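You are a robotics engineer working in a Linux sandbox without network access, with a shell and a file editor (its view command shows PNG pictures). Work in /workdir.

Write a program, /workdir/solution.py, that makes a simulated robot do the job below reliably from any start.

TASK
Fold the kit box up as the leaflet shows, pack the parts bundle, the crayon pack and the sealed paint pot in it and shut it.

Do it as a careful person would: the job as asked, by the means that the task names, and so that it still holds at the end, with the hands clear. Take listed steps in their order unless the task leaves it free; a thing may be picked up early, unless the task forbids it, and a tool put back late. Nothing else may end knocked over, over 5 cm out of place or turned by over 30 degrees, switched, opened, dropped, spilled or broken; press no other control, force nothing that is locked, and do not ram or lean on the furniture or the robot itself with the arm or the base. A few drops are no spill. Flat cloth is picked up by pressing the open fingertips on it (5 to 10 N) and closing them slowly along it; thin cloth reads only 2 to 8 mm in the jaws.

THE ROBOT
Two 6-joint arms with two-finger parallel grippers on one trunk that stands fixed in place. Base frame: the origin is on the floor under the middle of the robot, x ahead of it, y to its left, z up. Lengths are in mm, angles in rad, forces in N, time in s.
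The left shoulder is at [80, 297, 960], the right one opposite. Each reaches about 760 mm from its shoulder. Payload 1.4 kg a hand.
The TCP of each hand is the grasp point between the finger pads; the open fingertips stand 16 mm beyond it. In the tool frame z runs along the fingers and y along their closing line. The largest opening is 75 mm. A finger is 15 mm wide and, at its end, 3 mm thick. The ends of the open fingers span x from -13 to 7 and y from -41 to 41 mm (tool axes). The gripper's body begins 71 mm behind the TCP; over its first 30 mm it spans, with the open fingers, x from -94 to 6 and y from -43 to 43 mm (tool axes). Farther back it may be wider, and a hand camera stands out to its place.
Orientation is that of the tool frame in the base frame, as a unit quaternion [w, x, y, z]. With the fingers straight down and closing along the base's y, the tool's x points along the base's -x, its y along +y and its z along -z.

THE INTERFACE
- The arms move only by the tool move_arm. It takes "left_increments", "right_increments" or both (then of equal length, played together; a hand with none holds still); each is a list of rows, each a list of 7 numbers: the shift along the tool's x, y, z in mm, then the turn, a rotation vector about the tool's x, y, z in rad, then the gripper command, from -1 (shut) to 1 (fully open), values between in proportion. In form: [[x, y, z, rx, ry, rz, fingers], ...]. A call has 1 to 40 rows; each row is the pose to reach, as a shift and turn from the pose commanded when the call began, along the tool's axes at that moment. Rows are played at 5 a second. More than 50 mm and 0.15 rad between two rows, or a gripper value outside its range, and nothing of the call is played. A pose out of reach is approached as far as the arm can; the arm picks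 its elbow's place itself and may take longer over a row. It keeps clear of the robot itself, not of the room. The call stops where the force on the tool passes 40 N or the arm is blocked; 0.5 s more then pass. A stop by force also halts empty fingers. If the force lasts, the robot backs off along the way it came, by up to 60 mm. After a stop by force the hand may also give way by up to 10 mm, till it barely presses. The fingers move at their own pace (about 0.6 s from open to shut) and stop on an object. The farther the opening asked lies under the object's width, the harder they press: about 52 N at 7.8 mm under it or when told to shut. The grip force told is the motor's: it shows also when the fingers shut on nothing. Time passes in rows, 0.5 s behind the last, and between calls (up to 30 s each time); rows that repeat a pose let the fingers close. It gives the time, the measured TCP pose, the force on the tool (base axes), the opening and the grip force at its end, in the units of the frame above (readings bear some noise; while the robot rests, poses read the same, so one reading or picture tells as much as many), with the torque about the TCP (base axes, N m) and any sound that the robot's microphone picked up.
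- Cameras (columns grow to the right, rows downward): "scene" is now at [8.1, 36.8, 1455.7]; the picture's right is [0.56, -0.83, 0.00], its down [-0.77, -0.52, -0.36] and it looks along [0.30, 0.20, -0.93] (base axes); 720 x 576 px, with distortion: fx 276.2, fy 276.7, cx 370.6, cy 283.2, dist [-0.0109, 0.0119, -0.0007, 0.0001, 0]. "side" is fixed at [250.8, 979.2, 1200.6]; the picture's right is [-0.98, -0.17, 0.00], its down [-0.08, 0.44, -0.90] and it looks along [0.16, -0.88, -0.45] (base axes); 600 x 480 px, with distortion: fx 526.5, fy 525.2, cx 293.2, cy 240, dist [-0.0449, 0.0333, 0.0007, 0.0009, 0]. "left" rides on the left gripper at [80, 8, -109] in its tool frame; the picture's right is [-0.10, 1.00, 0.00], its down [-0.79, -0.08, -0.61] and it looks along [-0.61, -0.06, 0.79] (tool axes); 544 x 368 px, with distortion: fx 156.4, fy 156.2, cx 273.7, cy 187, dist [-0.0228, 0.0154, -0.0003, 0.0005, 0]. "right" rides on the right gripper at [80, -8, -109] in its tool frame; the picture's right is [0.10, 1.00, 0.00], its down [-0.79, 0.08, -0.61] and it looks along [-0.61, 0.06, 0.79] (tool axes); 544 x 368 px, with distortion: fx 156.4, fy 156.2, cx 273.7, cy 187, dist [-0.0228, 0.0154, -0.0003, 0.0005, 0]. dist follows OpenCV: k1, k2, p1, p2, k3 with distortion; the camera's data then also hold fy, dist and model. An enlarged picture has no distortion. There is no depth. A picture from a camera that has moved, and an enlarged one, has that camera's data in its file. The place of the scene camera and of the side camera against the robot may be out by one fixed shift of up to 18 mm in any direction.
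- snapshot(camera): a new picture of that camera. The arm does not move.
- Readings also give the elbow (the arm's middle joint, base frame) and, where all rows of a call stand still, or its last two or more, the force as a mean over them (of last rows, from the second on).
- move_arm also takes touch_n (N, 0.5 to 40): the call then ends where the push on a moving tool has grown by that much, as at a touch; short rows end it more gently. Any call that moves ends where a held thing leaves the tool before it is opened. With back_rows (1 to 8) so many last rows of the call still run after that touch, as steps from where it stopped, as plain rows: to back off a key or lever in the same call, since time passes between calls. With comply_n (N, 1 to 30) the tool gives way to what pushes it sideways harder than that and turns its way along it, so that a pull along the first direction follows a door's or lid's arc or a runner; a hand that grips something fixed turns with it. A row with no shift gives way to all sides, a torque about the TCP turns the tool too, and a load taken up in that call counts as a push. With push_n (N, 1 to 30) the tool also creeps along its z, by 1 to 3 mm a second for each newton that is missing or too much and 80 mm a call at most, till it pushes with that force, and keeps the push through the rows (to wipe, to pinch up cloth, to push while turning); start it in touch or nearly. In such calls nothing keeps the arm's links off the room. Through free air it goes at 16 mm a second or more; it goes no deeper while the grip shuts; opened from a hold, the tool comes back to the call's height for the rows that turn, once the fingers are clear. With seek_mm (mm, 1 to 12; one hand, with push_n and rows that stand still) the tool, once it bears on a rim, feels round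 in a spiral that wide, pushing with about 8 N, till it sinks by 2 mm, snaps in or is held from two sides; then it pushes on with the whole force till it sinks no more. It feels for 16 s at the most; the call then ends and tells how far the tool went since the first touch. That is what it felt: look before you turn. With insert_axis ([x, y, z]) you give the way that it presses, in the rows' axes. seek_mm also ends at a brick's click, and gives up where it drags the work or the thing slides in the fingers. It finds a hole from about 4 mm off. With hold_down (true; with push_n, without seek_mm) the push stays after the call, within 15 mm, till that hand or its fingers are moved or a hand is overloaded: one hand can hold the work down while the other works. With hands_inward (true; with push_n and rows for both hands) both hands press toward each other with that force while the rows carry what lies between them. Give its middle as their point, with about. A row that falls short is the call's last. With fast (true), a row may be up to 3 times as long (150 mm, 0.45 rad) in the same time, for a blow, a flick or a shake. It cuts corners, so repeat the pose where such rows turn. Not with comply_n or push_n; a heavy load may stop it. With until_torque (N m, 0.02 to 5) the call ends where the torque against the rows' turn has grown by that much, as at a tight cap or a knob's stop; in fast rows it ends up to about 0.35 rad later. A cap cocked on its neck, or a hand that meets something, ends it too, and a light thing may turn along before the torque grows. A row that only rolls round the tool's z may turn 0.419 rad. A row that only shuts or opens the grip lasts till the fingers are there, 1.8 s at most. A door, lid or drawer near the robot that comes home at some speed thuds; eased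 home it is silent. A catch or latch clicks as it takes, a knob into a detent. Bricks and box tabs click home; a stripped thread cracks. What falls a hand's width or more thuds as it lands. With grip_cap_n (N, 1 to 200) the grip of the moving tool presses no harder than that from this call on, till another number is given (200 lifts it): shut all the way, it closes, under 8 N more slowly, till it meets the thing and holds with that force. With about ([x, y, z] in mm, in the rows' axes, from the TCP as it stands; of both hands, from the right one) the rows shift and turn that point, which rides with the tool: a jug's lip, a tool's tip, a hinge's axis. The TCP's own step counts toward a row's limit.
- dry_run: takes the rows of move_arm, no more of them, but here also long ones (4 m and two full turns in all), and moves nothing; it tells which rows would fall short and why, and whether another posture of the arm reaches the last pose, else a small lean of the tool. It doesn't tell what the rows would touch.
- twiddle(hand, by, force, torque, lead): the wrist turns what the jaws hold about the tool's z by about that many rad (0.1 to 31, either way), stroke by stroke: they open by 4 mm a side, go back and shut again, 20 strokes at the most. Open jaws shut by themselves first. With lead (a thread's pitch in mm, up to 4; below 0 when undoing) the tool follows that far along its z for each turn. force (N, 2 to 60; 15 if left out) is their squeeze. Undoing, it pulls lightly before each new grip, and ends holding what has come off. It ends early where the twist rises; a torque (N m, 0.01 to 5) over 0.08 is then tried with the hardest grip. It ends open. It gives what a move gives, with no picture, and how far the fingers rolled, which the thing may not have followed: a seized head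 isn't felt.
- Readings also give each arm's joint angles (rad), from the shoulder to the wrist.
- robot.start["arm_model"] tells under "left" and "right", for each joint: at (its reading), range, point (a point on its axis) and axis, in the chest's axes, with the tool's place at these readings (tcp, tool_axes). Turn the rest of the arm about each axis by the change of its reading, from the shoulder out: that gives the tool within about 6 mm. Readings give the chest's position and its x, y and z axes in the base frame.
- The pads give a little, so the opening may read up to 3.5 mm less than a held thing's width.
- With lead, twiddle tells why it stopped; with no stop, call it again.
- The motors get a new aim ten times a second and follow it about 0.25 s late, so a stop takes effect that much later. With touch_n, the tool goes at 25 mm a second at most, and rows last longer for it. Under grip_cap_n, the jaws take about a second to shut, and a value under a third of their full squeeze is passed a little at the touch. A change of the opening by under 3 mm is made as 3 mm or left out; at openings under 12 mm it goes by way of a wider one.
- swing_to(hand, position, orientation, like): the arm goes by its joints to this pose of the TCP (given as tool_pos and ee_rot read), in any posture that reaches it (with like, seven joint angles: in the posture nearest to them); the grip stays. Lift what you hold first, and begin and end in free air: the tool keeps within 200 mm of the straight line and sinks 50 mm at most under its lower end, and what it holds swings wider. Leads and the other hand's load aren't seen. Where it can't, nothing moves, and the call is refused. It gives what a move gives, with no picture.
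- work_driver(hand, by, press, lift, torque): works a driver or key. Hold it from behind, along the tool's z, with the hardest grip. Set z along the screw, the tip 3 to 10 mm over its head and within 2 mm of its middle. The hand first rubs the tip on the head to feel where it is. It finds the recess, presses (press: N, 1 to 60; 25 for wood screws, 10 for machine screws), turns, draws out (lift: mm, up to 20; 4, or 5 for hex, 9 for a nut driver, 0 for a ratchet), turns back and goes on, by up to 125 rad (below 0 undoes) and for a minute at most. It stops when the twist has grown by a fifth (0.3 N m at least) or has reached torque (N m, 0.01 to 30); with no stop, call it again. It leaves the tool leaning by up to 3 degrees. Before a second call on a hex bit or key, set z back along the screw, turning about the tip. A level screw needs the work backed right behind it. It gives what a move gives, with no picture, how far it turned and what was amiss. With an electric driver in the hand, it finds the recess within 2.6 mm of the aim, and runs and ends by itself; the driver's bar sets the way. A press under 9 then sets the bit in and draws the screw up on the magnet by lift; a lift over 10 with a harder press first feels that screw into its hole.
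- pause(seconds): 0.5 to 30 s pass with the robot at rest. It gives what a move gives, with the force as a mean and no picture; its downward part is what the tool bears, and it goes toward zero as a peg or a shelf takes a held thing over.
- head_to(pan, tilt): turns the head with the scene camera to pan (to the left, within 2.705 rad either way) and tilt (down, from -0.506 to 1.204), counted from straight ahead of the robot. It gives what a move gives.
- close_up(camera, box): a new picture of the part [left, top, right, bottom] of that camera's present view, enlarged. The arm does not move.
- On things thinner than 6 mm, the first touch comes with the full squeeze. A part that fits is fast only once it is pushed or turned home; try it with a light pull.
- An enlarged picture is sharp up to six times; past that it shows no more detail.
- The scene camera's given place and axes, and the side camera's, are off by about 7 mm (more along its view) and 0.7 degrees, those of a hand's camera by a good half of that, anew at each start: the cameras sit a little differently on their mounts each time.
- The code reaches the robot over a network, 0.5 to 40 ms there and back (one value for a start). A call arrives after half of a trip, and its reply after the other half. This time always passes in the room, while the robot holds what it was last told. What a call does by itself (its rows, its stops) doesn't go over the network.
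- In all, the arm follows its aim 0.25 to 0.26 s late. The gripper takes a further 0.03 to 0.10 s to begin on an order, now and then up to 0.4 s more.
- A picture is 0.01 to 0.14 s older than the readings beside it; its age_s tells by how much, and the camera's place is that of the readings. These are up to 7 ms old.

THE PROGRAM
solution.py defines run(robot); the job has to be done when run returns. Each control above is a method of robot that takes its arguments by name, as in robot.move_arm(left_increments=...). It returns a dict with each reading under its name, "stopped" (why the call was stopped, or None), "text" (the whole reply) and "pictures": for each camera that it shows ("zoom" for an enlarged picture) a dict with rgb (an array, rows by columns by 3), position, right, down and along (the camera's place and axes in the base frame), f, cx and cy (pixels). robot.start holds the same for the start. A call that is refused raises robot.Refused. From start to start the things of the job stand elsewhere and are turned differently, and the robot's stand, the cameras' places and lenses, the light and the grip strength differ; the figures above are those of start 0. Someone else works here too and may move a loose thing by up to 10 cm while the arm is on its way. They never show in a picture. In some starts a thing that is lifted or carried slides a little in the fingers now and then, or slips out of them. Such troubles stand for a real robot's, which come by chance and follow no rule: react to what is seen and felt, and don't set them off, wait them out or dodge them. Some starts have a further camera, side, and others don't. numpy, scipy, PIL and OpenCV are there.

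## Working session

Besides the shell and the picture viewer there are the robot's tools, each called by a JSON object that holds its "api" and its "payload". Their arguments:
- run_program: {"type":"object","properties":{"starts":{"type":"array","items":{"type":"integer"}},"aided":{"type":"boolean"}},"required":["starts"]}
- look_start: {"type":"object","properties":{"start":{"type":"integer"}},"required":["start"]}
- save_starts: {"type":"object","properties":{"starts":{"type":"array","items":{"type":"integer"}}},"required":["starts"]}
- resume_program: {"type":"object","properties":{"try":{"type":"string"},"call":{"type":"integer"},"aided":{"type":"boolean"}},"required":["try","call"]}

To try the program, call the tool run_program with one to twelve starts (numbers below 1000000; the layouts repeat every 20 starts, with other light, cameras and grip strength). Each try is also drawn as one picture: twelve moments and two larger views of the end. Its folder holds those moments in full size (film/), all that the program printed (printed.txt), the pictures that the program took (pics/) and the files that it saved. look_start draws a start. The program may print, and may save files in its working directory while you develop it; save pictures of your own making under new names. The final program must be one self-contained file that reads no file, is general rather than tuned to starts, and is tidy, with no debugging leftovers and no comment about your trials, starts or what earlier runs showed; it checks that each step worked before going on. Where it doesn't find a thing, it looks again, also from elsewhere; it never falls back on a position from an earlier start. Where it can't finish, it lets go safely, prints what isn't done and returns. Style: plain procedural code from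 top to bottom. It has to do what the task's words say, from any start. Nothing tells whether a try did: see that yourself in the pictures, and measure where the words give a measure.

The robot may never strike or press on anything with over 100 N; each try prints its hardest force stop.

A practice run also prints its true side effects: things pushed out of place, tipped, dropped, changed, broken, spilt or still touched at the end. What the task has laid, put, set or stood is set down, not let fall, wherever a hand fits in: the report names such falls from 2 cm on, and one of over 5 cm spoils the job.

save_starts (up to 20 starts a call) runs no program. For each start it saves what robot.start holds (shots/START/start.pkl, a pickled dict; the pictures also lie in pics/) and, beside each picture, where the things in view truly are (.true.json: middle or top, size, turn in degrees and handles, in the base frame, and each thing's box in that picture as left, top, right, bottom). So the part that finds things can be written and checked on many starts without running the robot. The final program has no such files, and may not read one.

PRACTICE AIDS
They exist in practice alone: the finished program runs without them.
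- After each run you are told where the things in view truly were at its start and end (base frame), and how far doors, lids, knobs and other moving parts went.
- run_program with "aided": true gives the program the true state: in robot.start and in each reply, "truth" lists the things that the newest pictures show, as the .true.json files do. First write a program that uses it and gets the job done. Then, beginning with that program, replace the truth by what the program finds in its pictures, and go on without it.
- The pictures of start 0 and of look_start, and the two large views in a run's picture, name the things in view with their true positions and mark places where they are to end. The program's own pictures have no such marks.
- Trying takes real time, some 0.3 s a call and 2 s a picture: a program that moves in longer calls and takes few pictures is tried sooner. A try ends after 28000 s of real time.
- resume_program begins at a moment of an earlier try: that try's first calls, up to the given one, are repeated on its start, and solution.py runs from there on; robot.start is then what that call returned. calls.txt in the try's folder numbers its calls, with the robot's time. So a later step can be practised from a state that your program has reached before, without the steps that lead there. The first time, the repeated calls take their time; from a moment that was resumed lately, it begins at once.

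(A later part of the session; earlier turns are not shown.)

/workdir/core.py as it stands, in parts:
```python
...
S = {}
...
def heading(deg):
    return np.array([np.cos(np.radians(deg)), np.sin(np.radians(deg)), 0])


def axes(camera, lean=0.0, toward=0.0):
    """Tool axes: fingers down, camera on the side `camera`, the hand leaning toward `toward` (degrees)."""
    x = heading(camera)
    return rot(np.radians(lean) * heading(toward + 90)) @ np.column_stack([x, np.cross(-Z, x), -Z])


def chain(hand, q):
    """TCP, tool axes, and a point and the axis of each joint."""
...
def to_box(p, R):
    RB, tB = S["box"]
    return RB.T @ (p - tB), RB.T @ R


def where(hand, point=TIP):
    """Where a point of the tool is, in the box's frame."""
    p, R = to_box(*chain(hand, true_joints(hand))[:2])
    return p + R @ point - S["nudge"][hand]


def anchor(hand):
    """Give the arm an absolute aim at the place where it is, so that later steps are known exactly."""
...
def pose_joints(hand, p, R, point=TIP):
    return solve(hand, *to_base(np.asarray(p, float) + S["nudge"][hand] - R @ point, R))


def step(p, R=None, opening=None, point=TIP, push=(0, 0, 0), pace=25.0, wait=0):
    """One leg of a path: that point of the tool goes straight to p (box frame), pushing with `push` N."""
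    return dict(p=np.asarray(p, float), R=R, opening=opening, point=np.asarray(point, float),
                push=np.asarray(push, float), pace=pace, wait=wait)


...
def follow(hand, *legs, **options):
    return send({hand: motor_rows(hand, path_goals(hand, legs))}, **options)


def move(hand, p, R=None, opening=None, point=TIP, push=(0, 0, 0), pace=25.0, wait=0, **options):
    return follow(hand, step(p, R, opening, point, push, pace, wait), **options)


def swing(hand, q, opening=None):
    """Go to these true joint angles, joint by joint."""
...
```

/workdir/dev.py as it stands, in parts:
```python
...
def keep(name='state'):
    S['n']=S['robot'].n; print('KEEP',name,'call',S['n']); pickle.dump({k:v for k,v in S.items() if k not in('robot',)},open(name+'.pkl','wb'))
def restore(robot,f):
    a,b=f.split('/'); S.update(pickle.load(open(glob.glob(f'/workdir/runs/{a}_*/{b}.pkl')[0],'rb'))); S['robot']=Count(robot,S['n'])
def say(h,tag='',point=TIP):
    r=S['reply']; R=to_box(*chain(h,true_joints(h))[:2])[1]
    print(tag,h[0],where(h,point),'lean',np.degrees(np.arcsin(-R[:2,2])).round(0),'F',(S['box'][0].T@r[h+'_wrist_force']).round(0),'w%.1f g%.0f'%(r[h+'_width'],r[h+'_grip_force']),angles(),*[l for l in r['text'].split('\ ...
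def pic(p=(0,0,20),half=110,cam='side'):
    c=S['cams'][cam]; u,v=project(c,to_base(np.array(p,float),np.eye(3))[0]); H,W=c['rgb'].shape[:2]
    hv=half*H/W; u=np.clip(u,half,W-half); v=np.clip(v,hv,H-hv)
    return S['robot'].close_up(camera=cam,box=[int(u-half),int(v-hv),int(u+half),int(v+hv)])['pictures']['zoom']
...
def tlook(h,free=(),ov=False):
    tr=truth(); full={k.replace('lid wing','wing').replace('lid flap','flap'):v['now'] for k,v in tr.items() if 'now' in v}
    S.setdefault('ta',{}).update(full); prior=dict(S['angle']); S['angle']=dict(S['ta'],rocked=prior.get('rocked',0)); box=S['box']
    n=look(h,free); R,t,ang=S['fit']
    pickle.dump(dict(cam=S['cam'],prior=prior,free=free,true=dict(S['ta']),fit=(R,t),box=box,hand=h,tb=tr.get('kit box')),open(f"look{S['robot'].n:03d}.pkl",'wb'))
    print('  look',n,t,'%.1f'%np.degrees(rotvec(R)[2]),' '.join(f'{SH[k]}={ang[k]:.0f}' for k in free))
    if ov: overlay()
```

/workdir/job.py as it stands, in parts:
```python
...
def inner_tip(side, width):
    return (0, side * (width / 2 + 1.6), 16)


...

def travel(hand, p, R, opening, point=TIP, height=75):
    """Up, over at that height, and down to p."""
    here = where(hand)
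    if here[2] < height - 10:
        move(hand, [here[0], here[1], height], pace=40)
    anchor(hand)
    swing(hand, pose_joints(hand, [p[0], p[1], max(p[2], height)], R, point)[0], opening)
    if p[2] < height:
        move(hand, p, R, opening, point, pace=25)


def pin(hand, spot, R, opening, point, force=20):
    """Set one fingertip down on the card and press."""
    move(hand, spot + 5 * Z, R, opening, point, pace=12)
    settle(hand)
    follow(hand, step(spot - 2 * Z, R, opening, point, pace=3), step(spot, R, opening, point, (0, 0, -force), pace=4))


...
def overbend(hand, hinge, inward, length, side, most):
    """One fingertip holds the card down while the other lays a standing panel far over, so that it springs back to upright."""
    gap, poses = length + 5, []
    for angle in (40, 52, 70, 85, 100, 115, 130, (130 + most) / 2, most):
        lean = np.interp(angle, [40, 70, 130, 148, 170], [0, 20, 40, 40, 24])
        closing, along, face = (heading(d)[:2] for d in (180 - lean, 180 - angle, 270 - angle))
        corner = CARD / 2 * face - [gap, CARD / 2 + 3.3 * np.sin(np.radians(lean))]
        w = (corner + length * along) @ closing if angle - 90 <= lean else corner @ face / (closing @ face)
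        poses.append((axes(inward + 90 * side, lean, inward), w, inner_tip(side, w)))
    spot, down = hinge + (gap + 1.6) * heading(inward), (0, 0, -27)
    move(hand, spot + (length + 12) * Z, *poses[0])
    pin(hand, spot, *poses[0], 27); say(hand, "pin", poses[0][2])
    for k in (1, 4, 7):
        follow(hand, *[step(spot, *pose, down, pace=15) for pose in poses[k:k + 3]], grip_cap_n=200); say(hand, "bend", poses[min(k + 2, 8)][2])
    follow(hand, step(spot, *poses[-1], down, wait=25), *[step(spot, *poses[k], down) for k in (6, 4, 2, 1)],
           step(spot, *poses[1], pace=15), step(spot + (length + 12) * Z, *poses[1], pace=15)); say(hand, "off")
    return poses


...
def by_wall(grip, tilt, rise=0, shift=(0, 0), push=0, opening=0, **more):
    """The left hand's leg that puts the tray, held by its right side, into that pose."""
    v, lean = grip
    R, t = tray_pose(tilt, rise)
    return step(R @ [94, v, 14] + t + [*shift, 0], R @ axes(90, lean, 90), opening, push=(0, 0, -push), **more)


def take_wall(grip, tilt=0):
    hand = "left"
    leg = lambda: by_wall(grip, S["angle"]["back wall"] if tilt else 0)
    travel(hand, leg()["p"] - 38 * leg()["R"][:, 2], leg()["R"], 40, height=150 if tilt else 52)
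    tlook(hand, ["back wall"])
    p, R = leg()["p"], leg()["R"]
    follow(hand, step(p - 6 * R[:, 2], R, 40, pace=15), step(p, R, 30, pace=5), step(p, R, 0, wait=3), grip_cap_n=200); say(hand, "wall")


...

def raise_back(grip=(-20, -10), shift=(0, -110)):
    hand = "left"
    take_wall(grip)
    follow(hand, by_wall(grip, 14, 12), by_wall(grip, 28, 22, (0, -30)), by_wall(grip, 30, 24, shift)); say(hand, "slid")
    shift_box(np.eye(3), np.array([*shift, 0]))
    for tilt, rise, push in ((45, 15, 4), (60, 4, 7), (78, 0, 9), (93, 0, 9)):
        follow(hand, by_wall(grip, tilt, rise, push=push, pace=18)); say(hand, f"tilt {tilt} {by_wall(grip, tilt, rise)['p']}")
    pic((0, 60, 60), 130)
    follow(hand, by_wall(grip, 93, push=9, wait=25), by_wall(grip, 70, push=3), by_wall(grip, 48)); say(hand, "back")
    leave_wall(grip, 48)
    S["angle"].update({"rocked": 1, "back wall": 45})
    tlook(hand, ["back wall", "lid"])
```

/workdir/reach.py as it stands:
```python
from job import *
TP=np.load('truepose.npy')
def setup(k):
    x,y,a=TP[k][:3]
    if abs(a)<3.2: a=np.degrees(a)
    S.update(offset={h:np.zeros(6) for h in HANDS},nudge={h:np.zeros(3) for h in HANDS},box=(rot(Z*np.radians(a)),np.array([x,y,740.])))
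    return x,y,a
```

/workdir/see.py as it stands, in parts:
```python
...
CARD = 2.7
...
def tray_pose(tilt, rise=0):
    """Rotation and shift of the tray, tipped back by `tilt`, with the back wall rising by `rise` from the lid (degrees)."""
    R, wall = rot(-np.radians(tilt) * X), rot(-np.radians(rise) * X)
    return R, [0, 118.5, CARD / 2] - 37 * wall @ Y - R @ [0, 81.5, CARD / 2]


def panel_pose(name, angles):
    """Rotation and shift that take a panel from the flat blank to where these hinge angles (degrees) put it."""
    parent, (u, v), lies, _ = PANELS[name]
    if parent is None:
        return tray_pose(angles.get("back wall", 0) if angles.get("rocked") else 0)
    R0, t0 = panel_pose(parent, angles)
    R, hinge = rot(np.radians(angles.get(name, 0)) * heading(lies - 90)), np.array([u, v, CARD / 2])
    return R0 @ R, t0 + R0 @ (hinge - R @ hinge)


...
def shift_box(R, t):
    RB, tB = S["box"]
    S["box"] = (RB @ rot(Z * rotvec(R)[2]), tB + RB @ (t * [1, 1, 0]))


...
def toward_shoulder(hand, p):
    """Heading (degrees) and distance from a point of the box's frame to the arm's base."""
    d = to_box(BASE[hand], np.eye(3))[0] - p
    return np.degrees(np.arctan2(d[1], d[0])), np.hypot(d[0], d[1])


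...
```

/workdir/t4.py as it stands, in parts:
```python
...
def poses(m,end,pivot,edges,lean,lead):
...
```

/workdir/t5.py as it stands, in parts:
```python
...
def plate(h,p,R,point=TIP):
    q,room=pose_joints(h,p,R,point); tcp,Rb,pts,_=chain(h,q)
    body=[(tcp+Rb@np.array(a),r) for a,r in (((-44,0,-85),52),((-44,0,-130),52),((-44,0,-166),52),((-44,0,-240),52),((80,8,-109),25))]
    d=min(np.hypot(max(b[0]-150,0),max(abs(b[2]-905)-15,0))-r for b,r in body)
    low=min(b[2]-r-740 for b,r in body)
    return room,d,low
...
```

```bash
cd /workdir
python3 - <<'EOF'
s=open('job.py').read()
i=s.index('def take_wall'); s=s[:i]+'''def raise_back(grip=(-20, -10), shift=(0, -110)):
    hand = "left"
    leg = lambda: by_wall(grip, 0)
    travel(hand, leg()["p"] - 38 * leg()["R"][:, 2], leg()["R"], 40, height=52)
    tlook(hand, ["back wall"])
    p, R = leg()["p"], leg()["R"]
    follow(hand, step(p - 6 * R[:, 2], R, 40, pace=15), step(p, R, 30, pace=5), step(p, R, 0, wait=3), grip_cap_n=200); say(hand, "wall")
    follow(hand, by_wall(grip, 14, 12), by_wall(grip, 28, 22, (0, -30)), by_wall(grip, 30, 24, shift)); say(hand, "slid")
    shift_box(np.eye(3), np.array([*shift, 0]))
    follow(hand, *[by_wall(grip, tilt, rise, push=push, pace=18) for tilt, rise, push in ((45, 15, 4), (60, 4, 7), (78, 0, 9), (93, 0, 9))]); say(hand, "tipped")
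    follow(hand, by_wall(grip, 93, push=9, wait=25), by_wall(grip, 70, push=3), *[by_wall(grip, tilt) for tilt in (48, 24, 0)]); say(hand, "back")
    follow(hand, step(p, R, 40, wait=3), step(p - 38 * R[:, 2], R, 40)); say(hand, "left")
    S["angle"].update({"back wall": 43, "lid": 9})


def survey(free):
    """The left hand looks at the box from above its left side."""
    travel("left", np.array([-10, 70, 190.0]), axes(180, 15, 180), 50, height=190)
    tlook("left", free, True)


def on_panel(name, angle, p, R, back=0, **more):
    """The leg that brings the fingertips to p, R of the flat blank, as the panel stands at that angle."""
    RP, tP = panel_pose(name, {**S["angle"], name: angle})
    return step(RP @ (p - back * R[:, 2]) + tP, RP @ R, **more)


def fold_wing(which, most=150):
    hand, name, out = "left", which + " wing", 1 if which == "right" else -1
    p = np.array([out * 109.4, 238, CARD / 2])
    R = rot(-out * np.radians(12) * Z) @ np.column_stack([-out * X, -out * Z, -Y])
    at = lambda angle, **more: on_panel(name, angle, p, R, **more)
    leg = at(0, back=45)
    travel(hand, leg["p"], leg["R"], 40, height=190); say(hand, "above")
    follow(hand, at(0, back=6, pace=15), at(0, opening=24, pace=6), at(0, opening=0, wait=3), grip_cap_n=200); say(hand, "pinch")
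    pic((0, 130, 90), 130)
    for angles in ((20, 40, 60), (80, 100, 120), (135, most)):
        follow(hand, *[at(angle) for angle in angles]); say(hand, f"roll {angles[-1]}")
    pic((0, 130, 90), 130)
    follow(hand, at(most, wait=25), *[at(angle) for angle in (130, 110, 88)], at(88, opening=22, wait=2), at(88, back=50)); say(hand, "off")
    S["angle"][name] = 88
'''
open('job.py','w').write(s)
EOF
cat > t6.py <<'EOF'
from t5 import *
for k in range(20):
    setup(k); shift_box(np.eye(3),np.array([0,-110,0])); S['angle']={'back wall':43,'lid':9}; res=[]
    for out,name in ((1,'right wing'),(-1,'left wing')):
        p = np.array([out * 109.4, 238, CARD / 2]); R = rot(-out * np.radians(12) * Z) @ np.column_stack([-out * X, -out * Z, -Y])
        legs=[on_panel(name,0,p,R,45)]+[on_panel(name,a,p,R) for a in (0,50,100,150)]
        r=np.array([plate('left',l['p'],l['R']) for l in legs]); res.append((r[:,0].round(2).tolist(),r[:,1].min().round()))
    print(k,'%.0f %.0f'%toward_shoulder('left',np.zeros(3)),res,pose_joints('left',np.array([-10,70,190.]),axes(180,15,180))[1].round(2))
print(np.linalg.det(R),R)
EOF
python3 t6.py
```

```text
0 134 372 [([-0.06, 0.15, 0.34, 0.53, -0.35], np.float64(135.0)), ([-0.4, -0.9, 0.28, 0.63, 0.56], np.float64(-41.0))] 0.54
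1 113 408 [([0.45, 0.65, 0.68, 0.89, 0.25], np.float64(101.0)), ([0.2, 0.07, 0.36, 0.53, 0.54], np.float64(-41.0))] 0.43
2 84 512 [([0.62, 0.59, 0.87, 0.9, 0.67], np.float64(102.0)), ([0.89, 0.91, 0.95, 1.01, 0.65], np.float64(30.0))] 0.02
3 89 409 [([0.62, 0.53, 0.66, 0.59, 0.32], np.float64(31.0)), ([0.66, 0.57, 0.7, 0.6, 0.32], np.float64(-41.0))] 0.28
4 100 514 [([0.86, 0.89, 0.89, 1.02, 0.68], np.float64(150.0)), ([0.53, 0.51, 0.81, 0.89, 0.7], np.float64(15.0))] 0.14
5 114 379 [([0.4, 0.6, 0.66, 0.81, 0.16], np.float64(78.0)), ([0.23, 0.06, 0.3, 0.46, 0.48], np.float64(-41.0))] 0.45
6 106 468 [([0.68, 0.85, 0.81, 0.97, 0.55], np.float64(131.0)), ([0.33, 0.27, 0.58, 0.71, 0.6], np.float64(-1.0))] 0.3
7 109 506 [([0.63, 0.8, 0.73, 0.94, 0.5], np.float64(144.0)), ([0.33, 0.31, 0.67, 0.85, 0.78], np.float64(-31.0))] 0.22
8 109 462 [([0.6, 0.79, 0.76, 0.97, 0.46], np.float64(131.0)), ([0.27, 0.2, 0.53, 0.69, 0.62], np.float64(-20.0))] 0.33
9 103 416 [([0.64, 0.85, 0.83, 0.76, 0.38], np.float64(82.0)), ([0.34, 0.23, 0.47, 0.54, 0.42], np.float64(-41.0))] 0.36
10 141 402 [([-0.33, -0.21, 0.12, 0.46, -0.42], np.float64(182.0)), ([-0.61, -0.89, 0.05, 0.64, 0.47], np.float64(-3.0))] 0.54
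11 114 387 [([0.41, 0.61, 0.66, 0.84, 0.17], np.float64(88.0)), ([0.22, 0.06, 0.31, 0.48, 0.5], np.float64(-41.0))] 0.45
12 139 372 [([-0.29, 0.0, 0.24, 0.45, -0.45], np.float64(158.0)), ([-0.35, -0.68, 0.03, 0.62, 0.49], np.float64(-32.0))] 0.55
13 91 400 [([0.66, 0.56, 0.67, 0.57, 0.3], np.float64(26.0)), ([0.62, 0.52, 0.65, 0.56, 0.3], np.float64(-40.0))] 0.3
14 99 429 [([0.73, 0.84, 0.89, 0.75, 0.39], np.float64(67.0)), ([0.43, 0.34, 0.56, 0.59, 0.42], np.float64(-6.0))] 0.32
15 123 469 [([0.2, 0.39, 0.46, 0.8, 0.12], np.float64(172.0)), ([0.04, 0.08, 0.48, 0.79, 0.84], np.float64(-15.0))] 0.38
16 110 426 [([0.54, 0.74, 0.74, 0.89, 0.38], np.float64(90.0)), ([0.24, 0.13, 0.43, 0.58, 0.53], np.float64(-41.0))] 0.39
17 109 473 [([0.59, 0.78, 0.74, 0.96, 0.45], np.float64(129.0)), ([0.27, 0.21, 0.55, 0.73, 0.67], np.float64(-40.0))] 0.31
18 110 464 [([0.58, 0.77, 0.74, 0.95, 0.44], np.float64(130.0)), ([0.26, 0.19, 0.53, 0.7, 0.65], np.float64(-36.0))] 0.33
19 118 461 [([0.36, 0.55, 0.58, 0.87, 0.22], np.float64(145.0)), ([0.18, 0.09, 0.46, 0.72, 0.77], np.float64(-38.0))] 0.38
0.9999999999999998 [[ 1.   0.   0.2]
 [ 0.2  0.  -1. ]
 [ 0.   1.   0. ]]
```

```bash
cd /workdir; cat > solution.py <<'EOF'
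import sys; sys.path.insert(0,'/workdir')
from job import *
def run(robot):
    restore(robot,'068/back')
    raise_back()
    keep('up')
    survey(["back wall","lid"])
    fold_wing("right")
    survey(["back wall","lid","right wing"])
    keep('rw')
    fold_wing("left")
    survey(["back wall","lid","left wing"])
    pic((0,100,60),130)
    keep('wings')
EOF
```

```text
(no output)
```

{"api": "resume_program", "payload": {"try": "068_start18", "call": 200, "aided": true}}

```text
start 18: the program crashed; ended at 339 s after 7 calls; force stops 0; side effects: kit box right dust is still touched; kit box right side is still touched; picture: runs/071_start18/film.png
truly, at the start (base frame, mm): kit box middle [376.0, 122.0, 741.0], turned 35.0 degrees; parts bundle middle [658.0, -39.0, 755.0], turned -37.0 degrees; kit box inside top [375.0, 123.0, 743.0], turned 35.0 degrees; crayon pack middle [610.0, -103.0, 755.0], turned -37.0 degrees; sealed paint pot middle [563.0, -168.0, 759.0], turned -37.0 degrees; kit box left side middle [284.0, 57.0, 741.0], turned to 0.0 degrees (shut 90.0, open 0.0); kit box left front ear middle [342.0, -25.0, 741.0], turned to 0.0 degrees (shut 90.0, open 0.0); kit box back wall middle [319.0, 204.0, 741.0], turned to -0.0 degrees (shut 90.0, open 0.0); kit box left back ear middle [227.0, 139.0, 741.0], turned to 0.0 degrees (shut 90.0, open 0.0); kit box front wall middle [434.0, 40.0, 741.0], turned to -0.0 degrees (shut 90.0, open 0.0); kit box wall top middle [446.0, 22.0, 741.0], turned to 0.0 degrees (shut 90.0, open 0.0); kit box right side middle [468.0, 187.0, 741.0], turned to 0.0 degrees (shut 90.0, open 0.0); kit box inner wall middle [459.0, 4.0, 741.0], turned to 0.0 degrees (shut 90.0, open 0.0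); kit box lid middle [264.0, 282.0, 741.0], turned to 0.0 degrees (shut 90.0, open 0.0); kit box right back ear middle [411.0, 268.0, 741.0], turned to 0.0 degrees (shut 90.0, open 0.0); kit box left lid wing middle [178.0, 225.0, 741.0], turned to 0.0 degrees (shut 90.0, open 0.0)
truly, at the end (base frame, mm): kit box middle [399.0, 114.0, 828.0], turned 32.0 degrees; parts bundle middle [658.0, -39.0, 755.0], turned -37.0 degrees; kit box inside top [399.0, 115.0, 826.0], turned 32.0 degrees; crayon pack middle [610.0, -103.0, 755.0], turned -37.0 degrees; sealed paint pot middle [563.0, -168.0, 759.0], turned -37.0 degrees; kit box right side middle [469.0, 179.0, 823.0], turned to 90.6 degrees (shut 90.0, open 0.0); kit box right back ear middle [452.0, 163.0, 752.0], turned to 107.8 degrees (shut 90.0, open 0.0); kit box inner wall middle [389.0, 136.0, 901.0], turned to 97.8 degrees (shut 90.0, open 0.0); kit box wall top middle [380.0, 151.0, 904.0], turned to 81.0 degrees (shut 90.0, open 0.0); kit box front wall middle [390.0, 135.0, 908.0], turned to 89.3 degrees (shut 90.0, open 0.0); kit box right lid wing middle [426.0, 261.0, 750.0], turned to 1.3 degrees (shut 90.0, open 0.0); kit box back wall middle [389.0, 124.0, 746.0], turned to 91.6 degrees (shut 90.0, open 0.0); kit box lid middle [340.0, 205.0, 754.0], turned to 8.1 degrees (shut 90.0, open 0.0); kit box left side middle [309.0, 80.0, 830.0], turned to 88.5 degrees (shut 90.0, open 0.0); kit box left back ear middle [326.0, 86.0, 758.0], turned to 107.8 degrees (shut 90.0, open 0.0); box leaflet middle [617.0, 320.0, 873.0], turned -56.0 degrees
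truly, parts that move: kit box left side turns from 90 (shut) to 0 (open) degrees: 0 at the start, 0 to 88.6 on the way, 88.5 at the end; kit box left front ear turns from 90 (shut) to 0 (open) degrees: 0 at the start, 0 to 89.4 on the way, 89.4 at the end; kit box back wall turns from 90 (shut) to 0 (open) degrees: -0 at the start, -0.1 to 91.6 on the way, 91.6 at the end; kit box left back ear turns from 90 (shut) to 0 (open) degrees: 0 at the start, 0 to 107.8 on the way, 107.8 at the end; kit box front wall turns from 90 (shut) to 0 (open) degrees: -0 at the start, -0 to 89.3 on the way, 89.3 at the end; kit box wall top turns from 90 (shut) to 0 (open) degrees: 0 at the start, 0 to 81 on the way, 81 at the end; kit box right side turns from 90 (shut) to 0 (open) degrees: 0 at the start, 0 to 91 on the way, 90.6 at the end; kit box inner wall turns from 90 (shut) to 0 (open) degrees: 0 at the start, 0 to 97.8 on the way, 97.8 at the end
  look 92 [1.  0.7 1.4] -0.7 BW=-3
wall l [ 91.9 -15.8   6.8] lean [  1. -11.] F [-1.  2. -0.] w1.9 g58  box 393,122,744 34 t1
slid l [  94.5 -100.3   76.5] lean [-0. 18.] F [-7. 13. -1.] w1.9 g58 BW=8 LID=18 box 443,52,806 33 t29
tipped l [ 90.1 103.   99.9] lean [ 1. 83.] F [-0.  2. 12.] w1.9 g58 LBE=108 RBE=108 BW=92 LID=8 box 399,114,828 32 t93
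Traceback (most recent call last):
  File "solution.py", line 5, in run
    raise_back()
    ~~~~~~~~~~^^
  File "/workdir/job.py", line 248, in raise_back
    follow(hand, by_wall(grip, 93, push=9, wait=25), by_wall(grip, 70, push=3), *[by_wall(grip, tilt) for tilt in (48, 24, 0)]); say(hand, "back")
    ~~~~~~^^^^^^^^^^^^^^^^^^^^^^^^^^^^^^^^^^^^^^^^^^^^^^^^^^^^^^^^^^^^^^^^^^^^^^^^^^^^^^^^^^^^^^^^^^^^^^^^^^^^^^^^^^^^^^^^^^^^^
  File "/workdir/core.py", line 221, in follow
    return send({hand: motor_rows(hand, path_goals(hand, legs))}, **options)
                                        ~~~~~~~~~~^^^^^^^^^^^^
  File "/workdir/core.py", line 203, in path_goals
    raise Stuck(f"the {hand} hand can't reach {leg['p'].round()} {q1.round(2)}")
core.Stuck: the left hand can't reach [ 94. -20.  14.] [ 0.5  1.4  0.4  1.4  1.6 -0.5]
```

```bash
cd /workdir; python3 - <<'EOF'
s=open('job.py').read()
s=s.replace('''*[by_wall(grip, tilt) for tilt in (48, 24, 0)]); say(hand, "back")
    follow(hand, step(p, R, 40, wait=3), step(p - 38 * R[:, 2], R, 40)); say(hand, "left")''','''*[by_wall(grip, tilt) for tilt in (48, 26)]); say(hand, "back")
    leg = by_wall(grip, 26, opening=40, wait=3)
    follow(hand, leg, dict(leg, p=leg["p"] - 38 * leg["R"][:, 2], wait=0)); say(hand, "left")''')
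open('job.py','w').write(s)
EOF
```

```text
(no output)
```

{"api": "resume_program", "payload": {"try": "068_start18", "call": 200, "aided": true}}

```text
start 18: the program crashed; ended at 350 s after 9 calls; force stops 0; side effects: none; picture: runs/072_start18/film.png
truly, at the start (base frame, mm): kit box middle [376.0, 122.0, 741.0], turned 35.0 degrees; parts bundle middle [658.0, -39.0, 755.0], turned -37.0 degrees; kit box inside top [375.0, 123.0, 743.0], turned 35.0 degrees; crayon pack middle [610.0, -103.0, 755.0], turned -37.0 degrees; sealed paint pot middle [563.0, -168.0, 759.0], turned -37.0 degrees; kit box left side middle [284.0, 57.0, 741.0], turned to 0.0 degrees (shut 90.0, open 0.0); kit box left front ear middle [342.0, -25.0, 741.0], turned to 0.0 degrees (shut 90.0, open 0.0); kit box back wall middle [319.0, 204.0, 741.0], turned to -0.0 degrees (shut 90.0, open 0.0); kit box left back ear middle [227.0, 139.0, 741.0], turned to 0.0 degrees (shut 90.0, open 0.0); kit box front wall middle [434.0, 40.0, 741.0], turned to -0.0 degrees (shut 90.0, open 0.0); kit box wall top middle [446.0, 22.0, 741.0], turned to 0.0 degrees (shut 90.0, open 0.0); kit box right side middle [468.0, 187.0, 741.0], turned to 0.0 degrees (shut 90.0, open 0.0); kit box inner wall middle [459.0, 4.0, 741.0], turned to 0.0 degrees (shut 90.0, open 0.0); kit box lid middle [264.0, 282.0, 741.0], turned to 0.0 degrees (shut 90.0, open 0.0); kit box right back ear middle [411.0, 268.0, 741.0], turned to 0.0 degrees (shut 90.0, open 0.0); kit box left lid wing middle [178.0, 225.0, 741.0], turned to 0.0 degrees (shut 90.0, open 0.0)
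truly, at the end (base frame, mm): kit box middle [456.0, 32.0, 741.0], turned 33.0 degrees; parts bundle middle [658.0, -39.0, 755.0], turned -37.0 degrees; kit box inside top [455.0, 33.0, 743.0], turned 33.0 degrees; crayon pack middle [610.0, -103.0, 755.0], turned -37.0 degrees; sealed paint pot middle [563.0, -168.0, 759.0], turned -37.0 degrees; kit box right side middle [534.0, 84.0, 760.0], turned to 90.6 degrees (shut 90.0, open 0.0); kit box right back ear middle [474.0, 136.0, 760.0], turned to 94.4 degrees (shut 90.0, open 0.0); kit box wall top middle [499.0, -34.0, 779.0], turned to 81.0 degrees (shut 90.0, open 0.0); kit box inner wall middle [497.0, -31.0, 761.0], turned to 97.8 degrees (shut 90.0, open 0.0); kit box front wall middle [501.0, -36.0, 760.0], turned to 89.2 degrees (shut 90.0, open 0.0); kit box right lid wing middle [452.0, 225.0, 824.0], turned to 1.3 degrees (shut 90.0, open 0.0); kit box back wall middle [403.0, 112.0, 753.0], turned to 39.3 degrees (shut 90.0, open 0.0); kit box lid middle [367.0, 167.0, 822.0], turned to 8.3 degrees (shut 90.0, open 0.0); kit box left back ear middle [352.0, 56.0, 760.0], turned to 94.5 degrees (shut 90.0, open 0.0); kit box left side middle [377.0, -20.0, 760.0], turned to 88.5 degrees (shut 90.0, open 0.0); kit box lid flap middle [333.0, 218.0, 889.0], turned to 1.3 degrees (shut 90.0, open 0.0)
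truly, parts that move: kit box left side turns from 90 (shut) to 0 (open) degrees: 0 at the start, 0 to 88.6 on the way, 88.5 at the end; kit box left front ear turns from 90 (shut) to 0 (open) degrees: 0 at the start, 0 to 89.4 on the way, 89.4 at the end; kit box back wall turns from 90 (shut) to 0 (open) degrees: -0 at the start, -0.1 to 91.6 on the way, 39.3 at the end; kit box left back ear turns from 90 (shut) to 0 (open) degrees: 0 at the start, 0 to 107.7 on the way, 94.5 at the end; kit box front wall turns from 90 (shut) to 0 (open) degrees: -0 at the start, -0 to 89.3 on the way, 89.2 at the end; kit box wall top turns from 90 (shut) to 0 (open) degrees: 0 at the start, 0 to 81 on the way, 81 at the end; kit box right side turns from 90 (shut) to 0 (open) degrees: 0 at the start, 0 to 91 on the way, 90.6 at the end; kit box inner wall turns from 90 (shut) to 0 (open) degrees: 0 at the start, 0 to 97.8 on the way, 97.8 at the end
  look 92 [1.  0.7 1.4] -0.7 BW=-3
wall l [ 91.9 -15.8   6.8] lean [  1. -11.] F [-1.  2. -0.] w1.9 g58  box 393,122,744 34 t1
slid l [  94.5 -100.3   76.5] lean [-0. 18.] F [-7. 13. -1.] w1.9 g58 BW=8 LID=18 box 443,52,806 33 t29
tipped l [ 90.1 103.   99.9] lean [ 1. 83.] F [-0.  2. 12.] w1.9 g58 LBE=108 RBE=108 BW=92 LID=8 box 399,114,828 32 t93
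back l [93.6 -4.9 58.1] lean [-0. 16.] F [-6. 11. -1.] w1.9 g58 LBE=94 RBE=94 BW=40 box 450,40,787 33 t26
left l [93.1  4.3 97.7] lean [-0. 16.] F [  6. -11.  -0.] w39.9 g0  box 456,32,741 33 t0
KEEP up call 209
Traceback (most recent call last):
  File "solution.py", line 7, in run
    survey(["back wall","lid"])
    ~~~~~~^^^^^^^^^^^^^^^^^^^^^
  File "/workdir/job.py", line 256, in survey
    travel("left", np.array([-10, 70, 190.0]), axes(180, 15, 180), 50, height=190)
    ~~~~~~^^^^^^^^^^^^^^^^^^^^^^^^^^^^^^^^^^^^^^^^^^^^^^^^^^^^^^^^^^^^^^^^^^^^^^^^
  File "/workdir/job.py", line 22, in travel
    move(hand, [here[0], here[1], height], pace=40)
    ~~~~^^^^^^^^^^^^^^^^^^^^^^^^^^^^^^^^^^^^^^^^^^^
  File "/workdir/core.py", line 225, in move
    return follow(hand, step(p, R, opening, point, push, pace, wait), **options)
  File "/workdir/core.py", line 221, in follow
    return send({hand: motor_rows(hand, path_goals(hand, legs))}, **options)
                                        ~~~~~~~~~~^^^^^^^^^^^^
  File "/workdir/core.py", line 203, in path_goals
    raise Stuck(f"the {hand} hand can't reach {leg['p'].round()} {q1.round(2)}")
core.Stuck: the left hand can't reach [ 93.   4. 190.] [ 0.4  1.   0.4  1.4  1.4 -0.5]
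```

```bash
cd /workdir; python3 - <<'EOF'
s=open('job.py').read()
i=s.index('def travel'); j=s.index('def pin(')
s=s[:i]+'''def eased(hand, p, R, point=TIP):
    """These axes, leaned toward the shoulder as far as it takes to reach p."""
    leans = [rot(np.radians(a) * heading(toward_shoulder(hand, p)[0] + 90)) @ R for a in range(0, 60, 4)]
    return next((R for R in leans if pose_joints(hand, p, R, point)[1] > 0.04), R)


def travel(hand, p, R, opening, point=TIP, height=75):
    """Up, over at that height, and down to p."""
    here = where(hand)
    if here[2] < height - 10:
        here[2] = height
        move(hand, here, eased(hand, here, to_box(*chain(hand, S["goal"][hand])[:2])[1]), pace=40)
    anchor(hand)
    above = np.array([p[0], p[1], max(p[2], height)])
    swing(hand, pose_joints(hand, above, eased(hand, above, R, point), point)[0], opening)
    move(hand, p, R, opening, point, pace=25)


'''+s[j:]
open('job.py','w').write(s)
EOF
cat > solution.py <<'EOF'
import sys; sys.path.insert(0,'/workdir')
from job import *
def run(robot):
    restore(robot,'072/up')
    survey(["back wall","lid"])
    fold_wing("right")
    survey(["back wall","lid","right wing"])
    keep('rw')
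    fold_wing("left")
    survey(["back wall","lid","left wing"])
    pic((0,100,60),130)
    keep('wings')
EOF
```

```text
(no output)
```

{"api": "resume_program", "payload": {"try": "072_start18", "call": 209, "aided": true}}

```text
start 18: the program ran to its end; ended at 422 s after 38 calls; force stops 0; side effects: none; picture: runs/073_start18/film.png
truly, at the start (base frame, mm): kit box middle [376.0, 122.0, 741.0], turned 35.0 degrees; parts bundle middle [658.0, -39.0, 755.0], turned -37.0 degrees; kit box inside top [375.0, 123.0, 743.0], turned 35.0 degrees; crayon pack middle [610.0, -103.0, 755.0], turned -37.0 degrees; sealed paint pot middle [563.0, -168.0, 759.0], turned -37.0 degrees; kit box left side middle [284.0, 57.0, 741.0], turned to 0.0 degrees (shut 90.0, open 0.0); kit box left front ear middle [342.0, -25.0, 741.0], turned to 0.0 degrees (shut 90.0, open 0.0); kit box back wall middle [319.0, 204.0, 741.0], turned to -0.0 degrees (shut 90.0, open 0.0); kit box left back ear middle [227.0, 139.0, 741.0], turned to 0.0 degrees (shut 90.0, open 0.0); kit box front wall middle [434.0, 40.0, 741.0], turned to -0.0 degrees (shut 90.0, open 0.0); kit box wall top middle [446.0, 22.0, 741.0], turned to 0.0 degrees (shut 90.0, open 0.0); kit box right side middle [468.0, 187.0, 741.0], turned to 0.0 degrees (shut 90.0, open 0.0); kit box inner wall middle [459.0, 4.0, 741.0], turned to 0.0 degrees (shut 90.0, open 0.0); kit box lid middle [264.0, 282.0, 741.0], turned to 0.0 degrees (shut 90.0, open 0.0); kit box right back ear middle [411.0, 268.0, 741.0], turned to 0.0 degrees (shut 90.0, open 0.0); kit box left lid wing middle [178.0, 225.0, 741.0], turned to 0.0 degrees (shut 90.0, open 0.0)
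truly, at the end (base frame, mm): kit box middle [462.0, 36.0, 741.0], turned 33.0 degrees; parts bundle middle [658.0, -39.0, 755.0], turned -37.0 degrees; kit box inside top [461.0, 37.0, 743.0], turned 33.0 degrees; crayon pack middle [610.0, -103.0, 755.0], turned -37.0 degrees; sealed paint pot middle [563.0, -168.0, 759.0], turned -37.0 degrees; kit box lid middle [371.0, 174.0, 818.0], turned to 8.5 degrees (shut 90.0, open 0.0); kit box left lid wing middle [299.0, 118.0, 830.0], turned to 82.6 degrees (shut 90.0, open 0.0); kit box lid flap middle [336.0, 228.0, 882.0], turned to -1.4 degrees (shut 90.0, open 0.0); kit box right lid wing middle [452.0, 217.0, 830.0], turned to 84.5 degrees (shut 90.0, open 0.0); kit box left back ear middle [358.0, 60.0, 760.0], turned to 94.3 degrees (shut 90.0, open 0.0); kit box back wall middle [409.0, 117.0, 753.0], turned to 36.8 degrees (shut 90.0, open 0.0); kit box right back ear middle [481.0, 140.0, 760.0], turned to 94.3 degrees (shut 90.0, open 0.0); kit box left side middle [382.0, -16.0, 760.0], turned to 88.5 degrees (shut 90.0, open 0.0); kit box wall top middle [505.0, -30.0, 779.0], turned to 81.0 degrees (shut 90.0, open 0.0); kit box right side middle [540.0, 87.0, 760.0], turned to 90.5 degrees (shut 90.0, open 0.0); kit box inner wall middle [502.0, -27.0, 761.0], turned to 97.8 degrees (shut 90.0, open 0.0)
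truly, parts that move: kit box left side turns from 90 (shut) to 0 (open) degrees: 0 at the start, 0 to 88.6 on the way, 88.5 at the end; kit box left front ear turns from 90 (shut) to 0 (open) degrees: 0 at the start, 0 to 89.4 on the way, 89.4 at the end; kit box back wall turns from 90 (shut) to 0 (open) degrees: -0 at the start, -0.1 to 91.6 on the way, 36.8 at the end; kit box left back ear turns from 90 (shut) to 0 (open) degrees: 0 at the start, 0 to 107.7 on the way, 94.3 at the end; kit box front wall turns from 90 (shut) to 0 (open) degrees: -0 at the start, -0 to 89.3 on the way, 89.2 at the end; kit box wall top turns from 90 (shut) to 0 (open) degrees: 0 at the start, 0 to 81 on the way, 81 at the end; kit box right side turns from 90 (shut) to 0 (open) degrees: 0 at the start, 0 to 91 on the way, 90.5 at the end; kit box inner wall turns from 90 (shut) to 0 (open) degrees: 0 at the start, 0 to 97.8 on the way, 97.8 at the end
  look 136 [ 4.3 -1.3  0.1] -0.0 BW=41 LID=5
above l [118.1 224.8 140.8] lean [12. 43.] F [ 1. -0.  3.] w39.9 g0 
pinch l [108.2 193.9 107.7] lean [12. 43.] F [ 1. -0.  2.] w1.9 g58 BW=38 RW=-1 box 456,28,742 33 t0
roll 60 l [ 95.5 178.7 126. ] lean [ 7. 35.] F [ 5. -1.  2.] w1.9 g58 LID=10 RW=53 box 448,25,749 30 t3
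roll 120 l [ 72.9 178.2 123.3] lean [-4. 35.] F [ 4. -3.  1.] w1.9 g58 RW=115 box 448,26,745 31 t3
roll 150 l [ 66.9 183.4 117.5] lean [-9. 39.] F [ 3. -4. -0.] w1.9 g58 BW=37 RW=145 box 452,24,746 30 t3
off l [ 89.5 206.5 166.6] lean [ 1. 32.] F [-2.  0. -4.] w21.7 g0 RW=85 box 457,29,741 32 t0
  look 149 [-0.8 -2.4 -0.2] -1.1 BW=36 LID=8 RW=78
KEEP rw call 230
above l [-118.   229.6  137.5] lean [-13.  44.] F [-3. -0.  4.] w39.9 g0 
pinch l [-111.   186.9  115.5] lean [-12.  46.] F [-1.  1. -0.] w1.9 g58 LID=7 LW=-3 box 463,22,749 34 t2
roll 60 l [-96.1 175.6 125.8] lean [-7. 37.] F [-2.  3.  0.] w1.9 g58 LID=10 LW=51 box 474,33,753 37 t6
roll 120 l [-75.6 180.2 122.3] lean [ 5. 36.] F [-1.  1.  1.] w1.9 g58 LW=115 box 469,34,749 35 t3
roll 150 l [-67.6 184.  119.3] lean [10. 41.] F [-5.  2.  4.] w1.9 g58 LID=12 LW=142 FL=-7 box 473,34,757 36 t7
off l [-91.1 212.4 163.1] lean [-0. 34.] F [-3. -3. -5.] w22.0 g0 LID=8 LW=83 FL=-1 box 462,36,741 33 t0
  look 210 [ 6.7  3.1 -0.1] 0.9 BW=37 LID=8 LW=80
KEEP wings call 247
```

```bash
cd /workdir
python3 - <<'EOF'
s=open('see.py').read()
s=s.replace('''return tray_pose(angles.get("back wall", 0) if angles.get("rocked") else 0)''','''return tray_pose(angles.get("tilt", 0), max(0, angles.get("tilt", 0) - max(0, angles.get("back wall", 0))))''')
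open('see.py','w').write(s)
s=open('dev.py').read()
s=s.replace("rocked=prior.get('rocked',0)","tilt=prior.get('tilt',0)")
open('dev.py','w').write(s)
s=open('job.py').read()
s=s.replace('''def on_panel(name, angle, p, R, back=0, **more):''','''def on_panel(name, angle, p, R, back=0, tilt=0, **more):''').replace('''{**S["angle"], name: angle})''','''{**S["angle"], name: angle, "tilt": tilt})''')
s=s.replace('''    move(hand, spot + (length + 12) * Z, *poses[0])
    pin(hand, spot, *poses[0], 27)''','''    pin(hand, spot, *poses[0], 27)''')
s+='''

def fold_flap(side=1):
    hand, flat = "left", S["angle"]["back wall"] + S["angle"]["lid"]
    p, R = np.array([0, 284, CARD / 2]), np.column_stack([side * X, side * Z, -Y])
    at = lambda angle, part=0, **more: on_panel("flap", angle, p, R, tilt=part * flat, **more)
    leg = at(0, back=40)
    travel(hand, leg["p"], leg["R"], 40, height=190); say(hand, "above")
    follow(hand, at(0, back=6, pace=15), at(0, opening=24, pace=6), at(0, opening=0, wait=3), grip_cap_n=200); say(hand, "pinch")
    follow(hand, at(10, 0.3), at(30, 0.6), at(55, 0.85), at(75, 1), at(90, 1)); say(hand, f"laid {at(90, 1)['p']}")
    pic((0, 200, 40), 130)
    follow(hand, at(108, 1, wait=8), at(85, 1), at(60, 1), at(60, 1, opening=57, wait=2)); say(hand, "open")
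    keep("flap")
    overbend(hand, np.array([0, 271.8, CARD]), -90, 29.6, side, 170)
    pic((0, 200, 40), 130)
    S["angle"]["flap"] = 97
'''
open('job.py','w').write(s)
EOF
cat > t6.py <<'EOF'
from t5 import *
class Rb: start=None; Refused=None
restore(Rb,'073/wings')
print(S['box'][1],toward_shoulder('left',np.array([0,272,0])),S['angle'])
for side in (1,-1):
    p, R = np.array([0, 284, CARD / 2]), np.column_stack([side * X, side * Z, -Y]); flat=45
    print(np.linalg.det(R))
    for a,part,b in ((0,0,40),(0,0,0),(30,.6,0),(90,1,0),(108,1,0)):
        l=on_panel('flap',a,p,R,b,part*flat); print(side,a,np.round(plate('left',l['p'],l['R']),2),l['R'][:,0].round(1))
    for lean in (0,20,30,40):
        R=axes(-90+90*side,lean,-90); print('  ',lean,np.round(plate('left',np.array([0,236,3.]),R,inner_tip(side,35)),2),R[:,0].round(1))
EOF
python3 t6.py
```

```text
[456.2  39.7 739.8] (np.float64(138.1062700045486), np.float64(247.01272566713732)) {'left side': 88.5, 'left back ear': 94.3, 'left front ear': 89.4, 'back wall': np.float64(36.8085383726237), 'front wall': 89.3, 'wall top': 81.0, 'inner wall': 97.8, 'left wing': np.float64(79.9942887528658), 'lid': np.float64(7.787231841697726), 'right side': 90.5, 'right back ear': 94.3, 'right front ear': 89.5, 'right wing': 84.5, 'flap': -1.4, 'rocked': 0}
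1.0
1 0 [ -0.6  52.1 186.5] [1. 0. 0.]
1 0 [ -0.4  52.5 158.4] [1. 0. 0.]
1 30 [-0.7  0.4 85.4] [1. 0. 0.]
1 90 [-0.2 65.5 61.3] [1. 0. 0.]
1 108 [-0.1 91.5 56. ] [1. 0. 0.]
   0 [-0.2 75.5 51.8] [1. 0. 0.]
   20 [  0.  102.3  52.2] [1. 0. 0.]
   30 [  0.1 112.9  47.8] [1. 0. 0.]
   40 [  0.1 123.8  40.5] [1. 0. 0.]
1.0
-1 0 [  0.7  57.1 186.5] [-1.  0.  0.]
-1 0 [  0.6  47.5 158.4] [-1.  0.  0.]
-1 30 [ 0.5 12.7 85.4] [-1.  0.  0.]
-1 90 [ 0.8 59.3 61.3] [-1.  0.  0.]
-1 108 [ 0.8 83.4 56. ] [-1.  0.  0.]
   0 [ 0.8 70.7 51.8] [-1. -0.  0.]
   20 [ 0.8 94.6 52.2] [-1. -0. -0.]
   30 [  0.6 107.4  47.8] [-1. -0. -0.]
   40 [  0.4 120.5  40.5] [-1. -0. -0.]
```

```bash
cd /workdir; cat > solution.py <<'EOF'
import sys; sys.path.insert(0,'/workdir')
from job import *
def run(robot):
    restore(robot,'073/wings')
    fold_flap(-1)
    survey(["back wall","lid","flap"])
    pic((0,100,60),130)
    keep('done')
EOF
```

```text
(no output)
```

{"api": "resume_program", "payload": {"try": "073_start18", "call": 247, "aided": true}}

```text
start 18: the program ran to its end; ended at 463 s after 22 calls; force stops 0; side effects: none; picture: runs/074_start18/film.png
truly, at the start (base frame, mm): kit box middle [376.0, 122.0, 741.0], turned 35.0 degrees; parts bundle middle [658.0, -39.0, 755.0], turned -37.0 degrees; kit box inside top [375.0, 123.0, 743.0], turned 35.0 degrees; crayon pack middle [610.0, -103.0, 755.0], turned -37.0 degrees; sealed paint pot middle [563.0, -168.0, 759.0], turned -37.0 degrees; kit box left side middle [284.0, 57.0, 741.0], turned to 0.0 degrees (shut 90.0, open 0.0); kit box left front ear middle [342.0, -25.0, 741.0], turned to 0.0 degrees (shut 90.0, open 0.0); kit box back wall middle [319.0, 204.0, 741.0], turned to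 -0.0 degrees (shut 90.0, open 0.0); kit box left back ear middle [227.0, 139.0, 741.0], turned to 0.0 degrees (shut 90.0, open 0.0); kit box front wall middle [434.0, 40.0, 741.0], turned to -0.0 degrees (shut 90.0, open 0.0); kit box wall top middle [446.0, 22.0, 741.0], turned to 0.0 degrees (shut 90.0, open 0.0); kit box right side middle [468.0, 187.0, 741.0], turned to 0.0 degrees (shut 90.0, open 0.0); kit box inner wall middle [459.0, 4.0, 741.0], turned to 0.0 degrees (shut 90.0, open 0.0); kit box lid middle [264.0, 282.0, 741.0], turned to 0.0 degrees (shut 90.0, open 0.0); kit box right back ear middle [411.0, 268.0, 741.0], turned to 0.0 degrees (shut 90.0, open 0.0); kit box left lid wing middle [178.0, 225.0, 741.0], turned to 0.0 degrees (shut 90.0, open 0.0)
truly, at the end (base frame, mm): kit box middle [481.0, 3.0, 745.0], turned 33.0 degrees; parts bundle middle [658.0, -39.0, 755.0], turned -37.0 degrees; kit box inside top [480.0, 5.0, 747.0], turned 33.0 degrees; crayon pack middle [610.0, -103.0, 755.0], turned -37.0 degrees; sealed paint pot middle [563.0, -168.0, 759.0], turned -37.0 degrees; kit box lid flap middle [354.0, 196.0, 879.0], turned to 19.4 degrees (shut 90.0, open 0.0); kit box lid middle [389.0, 144.0, 814.0], turned to 7.6 degrees (shut 90.0, open 0.0); kit box left lid wing middle [316.0, 87.0, 826.0], turned to 82.5 degrees (shut 90.0, open 0.0); kit box right lid wing middle [468.0, 188.0, 826.0], turned to 84.5 degrees (shut 90.0, open 0.0); kit box back wall middle [428.0, 84.0, 752.0], turned to 37.5 degrees (shut 90.0, open 0.0); kit box left back ear middle [377.0, 28.0, 761.0], turned to 94.0 degrees (shut 90.0, open 0.0); kit box right back ear middle [499.0, 108.0, 760.0], turned to 94.0 degrees (shut 90.0, open 0.0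); kit box left side middle [402.0, -48.0, 764.0], turned to 88.4 degrees (shut 90.0, open 0.0); kit box right side middle [559.0, 56.0, 764.0], turned to 90.5 degrees (shut 90.0, open 0.0); kit box wall top middle [524.0, -61.0, 786.0], turned to 81.0 degrees (shut 90.0, open 0.0); kit box inner wall middle [522.0, -58.0, 768.0], turned to 97.7 degrees (shut 90.0, open 0.0)
truly, parts that move: kit box left side turns from 90 (shut) to 0 (open) degrees: 0 at the start, 0 to 88.5 on the way, 88.4 at the end; kit box left front ear turns from 90 (shut) to 0 (open) degrees: 0 at the start, 0 to 0 on the way, 0 at the end; kit box back wall turns from 90 (shut) to 0 (open) degrees: -0 at the start, -0 to 39.3 on the way, 37.5 at the end; kit box left back ear turns from 90 (shut) to 0 (open) degrees: 0 at the start, 0 to 94.5 on the way, 94 at the end; kit box front wall turns from 90 (shut) to 0 (open) degrees: -0 at the start, -0 to 89.2 on the way, 89.2 at the end; kit box wall top turns from 90 (shut) to 0 (open) degrees: 0 at the start, 0 to 81 on the way, 81 at the end; kit box right side turns from 90 (shut) to 0 (open) degrees: 0 at the start, 0 to 90.6 on the way, 90.5 at the end; kit box inner wall turns from 90 (shut) to 0 (open) degrees: 0 at the start, 0 to 97.8 on the way, 97.7 at the end
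above l [  0.8 257.  168.6] lean [-0. 45.] F [ 1. -1.  2.] w39.9 g0 
pinch l [  0.6 229.  139.2] lean [-0. 45.] F [1. 0. 2.] w2.3 g59  box 462,36,742 33 t0
laid [  0.  271.8  13.5] l [  0.6 269.3  13.8] lean [-0.  1.] F [-2.  5.  2.] w2.3 g58 FL=88 box 456,50,802 33 t44
open l [ -0.4 273.4  15.3] lean [ 0. 32.] F [-0.  0.  6.] w56.6 g0 LID=6 FL=55 box 460,40,788 33 t35
KEEP flap call 254
pin l [  0.5 238.4  -0.7] lean [-0. -1.] F [ 2. -3. 19.] w57.0 g1  box 457,45,799 33 t41
bend l [  2.7 235.3  -0.6] lean [ -0. -25.] F [-4.  6. 25.] w45.2 g0 FL=65 box 458,44,799 33 t42
   ! stopped in row 6 (left hand): the held thing left the tool; the commanded pose is now the measured one []
bend l [  3.1 247.6  -0.9] lean [ -1. -42.] F [-2.  8. 26.] w25.5 g0 FL=55 box 461,31,800 32 t42
bend l [  2.6 254.9   9.9] lean [ -1. -28.] F [ 3. -1. 26.] w13.7 g29 FL=48 box 462,29,801 32 t43
off l [  0.8 266.   49.1] lean [-0. -8.] F [ 1. -1. -2.] w55.9 g0 FL=19 box 477,10,780 34 t28
  look 98 [ -1.1 -17.4   0. ] -0.6 BW=33 LID=5 FL=19
KEEP done call 269
```

```bash
cd /workdir; cat > t6.py <<'EOF'
from core import *
CARD=2.7
def poses(length,gap,tab):
    out=[]
    for angle,lean in tab:
        closing, along, face = (heading(d)[:2] for d in (180 - lean, 180 - angle, 270 - angle))
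        corner = CARD / 2 * face - [gap, CARD / 2 + 3.3 * np.sin(np.radians(lean))]
        w = (corner + length * along) @ closing if angle - 90 <= lean else corner @ face / (closing @ face)
        out.append((lean,w))
    return out
def actual(length,gap,lean,w):
    closing=heading(180-lean)[:2]; up=heading(90-lean)[:2]
    tip=np.array([gap,CARD/2+3.3*np.sin(np.radians(lean))])+w*closing
    pts=np.array([tip+up*s for s in np.arange(0,40,.5)]+[tip+closing*s for s in np.arange(0,3.3,.5)])
    r=np.linalg.norm(pts,axis=1); a=180-np.degrees(np.arctan2(pts[:,1],pts[:,0]))+np.degrees(1.35/r)
    ok=r<length
    if not ok.any(): return 'none'
    k=np.argmax(np.where(ok,a,-99)); return '%3.0f r%2.0f'%(a[k],r[k])
tab=((50,0),(65,2),(80,12),(95,24),(110,31),(125,34),(140,33),(155,27),(170,17))
for length,gap in ((29.6,36),(37.2,42)):
  for (a,_),(l,w) in zip(tab,poses(length,gap,tab)):
    print(a,l,round(w,1),[actual(length,gap+e,l,w) for e in (-4,0,4)])
EOF
python3 t6.py
```

```text
50 0 56.1 [' 38 r29', ' 49 r29', ' 60 r30']
65 2 50.6 [' 55 r29', ' 65 r30', ' 73 r29']
80 12 47.1 [' 71 r30', ' 80 r29', ' 88 r30']
95 24 42.7 [' 87 r29', ' 95 r29', '102 r29']
110 31 36.3 ['103 r29', '110 r29', '117 r29']
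125 34 29.0 ['118 r29', '125 r23', '132 r25']
140 33 23.1 ['133 r20', '140 r23', '146 r26']
155 27 17.7 ['150 r20', '155 r23', '159 r27']
170 17 11.7 ['168 r22', '170 r25', '171 r29']
50 0 66.9 [' 41 r37', ' 50 r37', ' 57 r37']
65 2 60.0 [' 58 r37', ' 65 r37', ' 72 r37']
80 12 55.8 [' 73 r37', ' 80 r37', ' 86 r37']
95 24 50.7 [' 89 r37', ' 95 r37', '101 r37']
110 31 42.9 ['104 r37', '110 r37', '115 r37']
125 34 33.9 ['120 r37', '125 r26', '132 r28']
140 33 27.1 ['134 r24', '140 r26', '145 r29']
155 27 21.0 ['151 r23', '155 r26', '158 r30']
170 17 14.0 ['168 r25', '170 r29', '171 r33']
```

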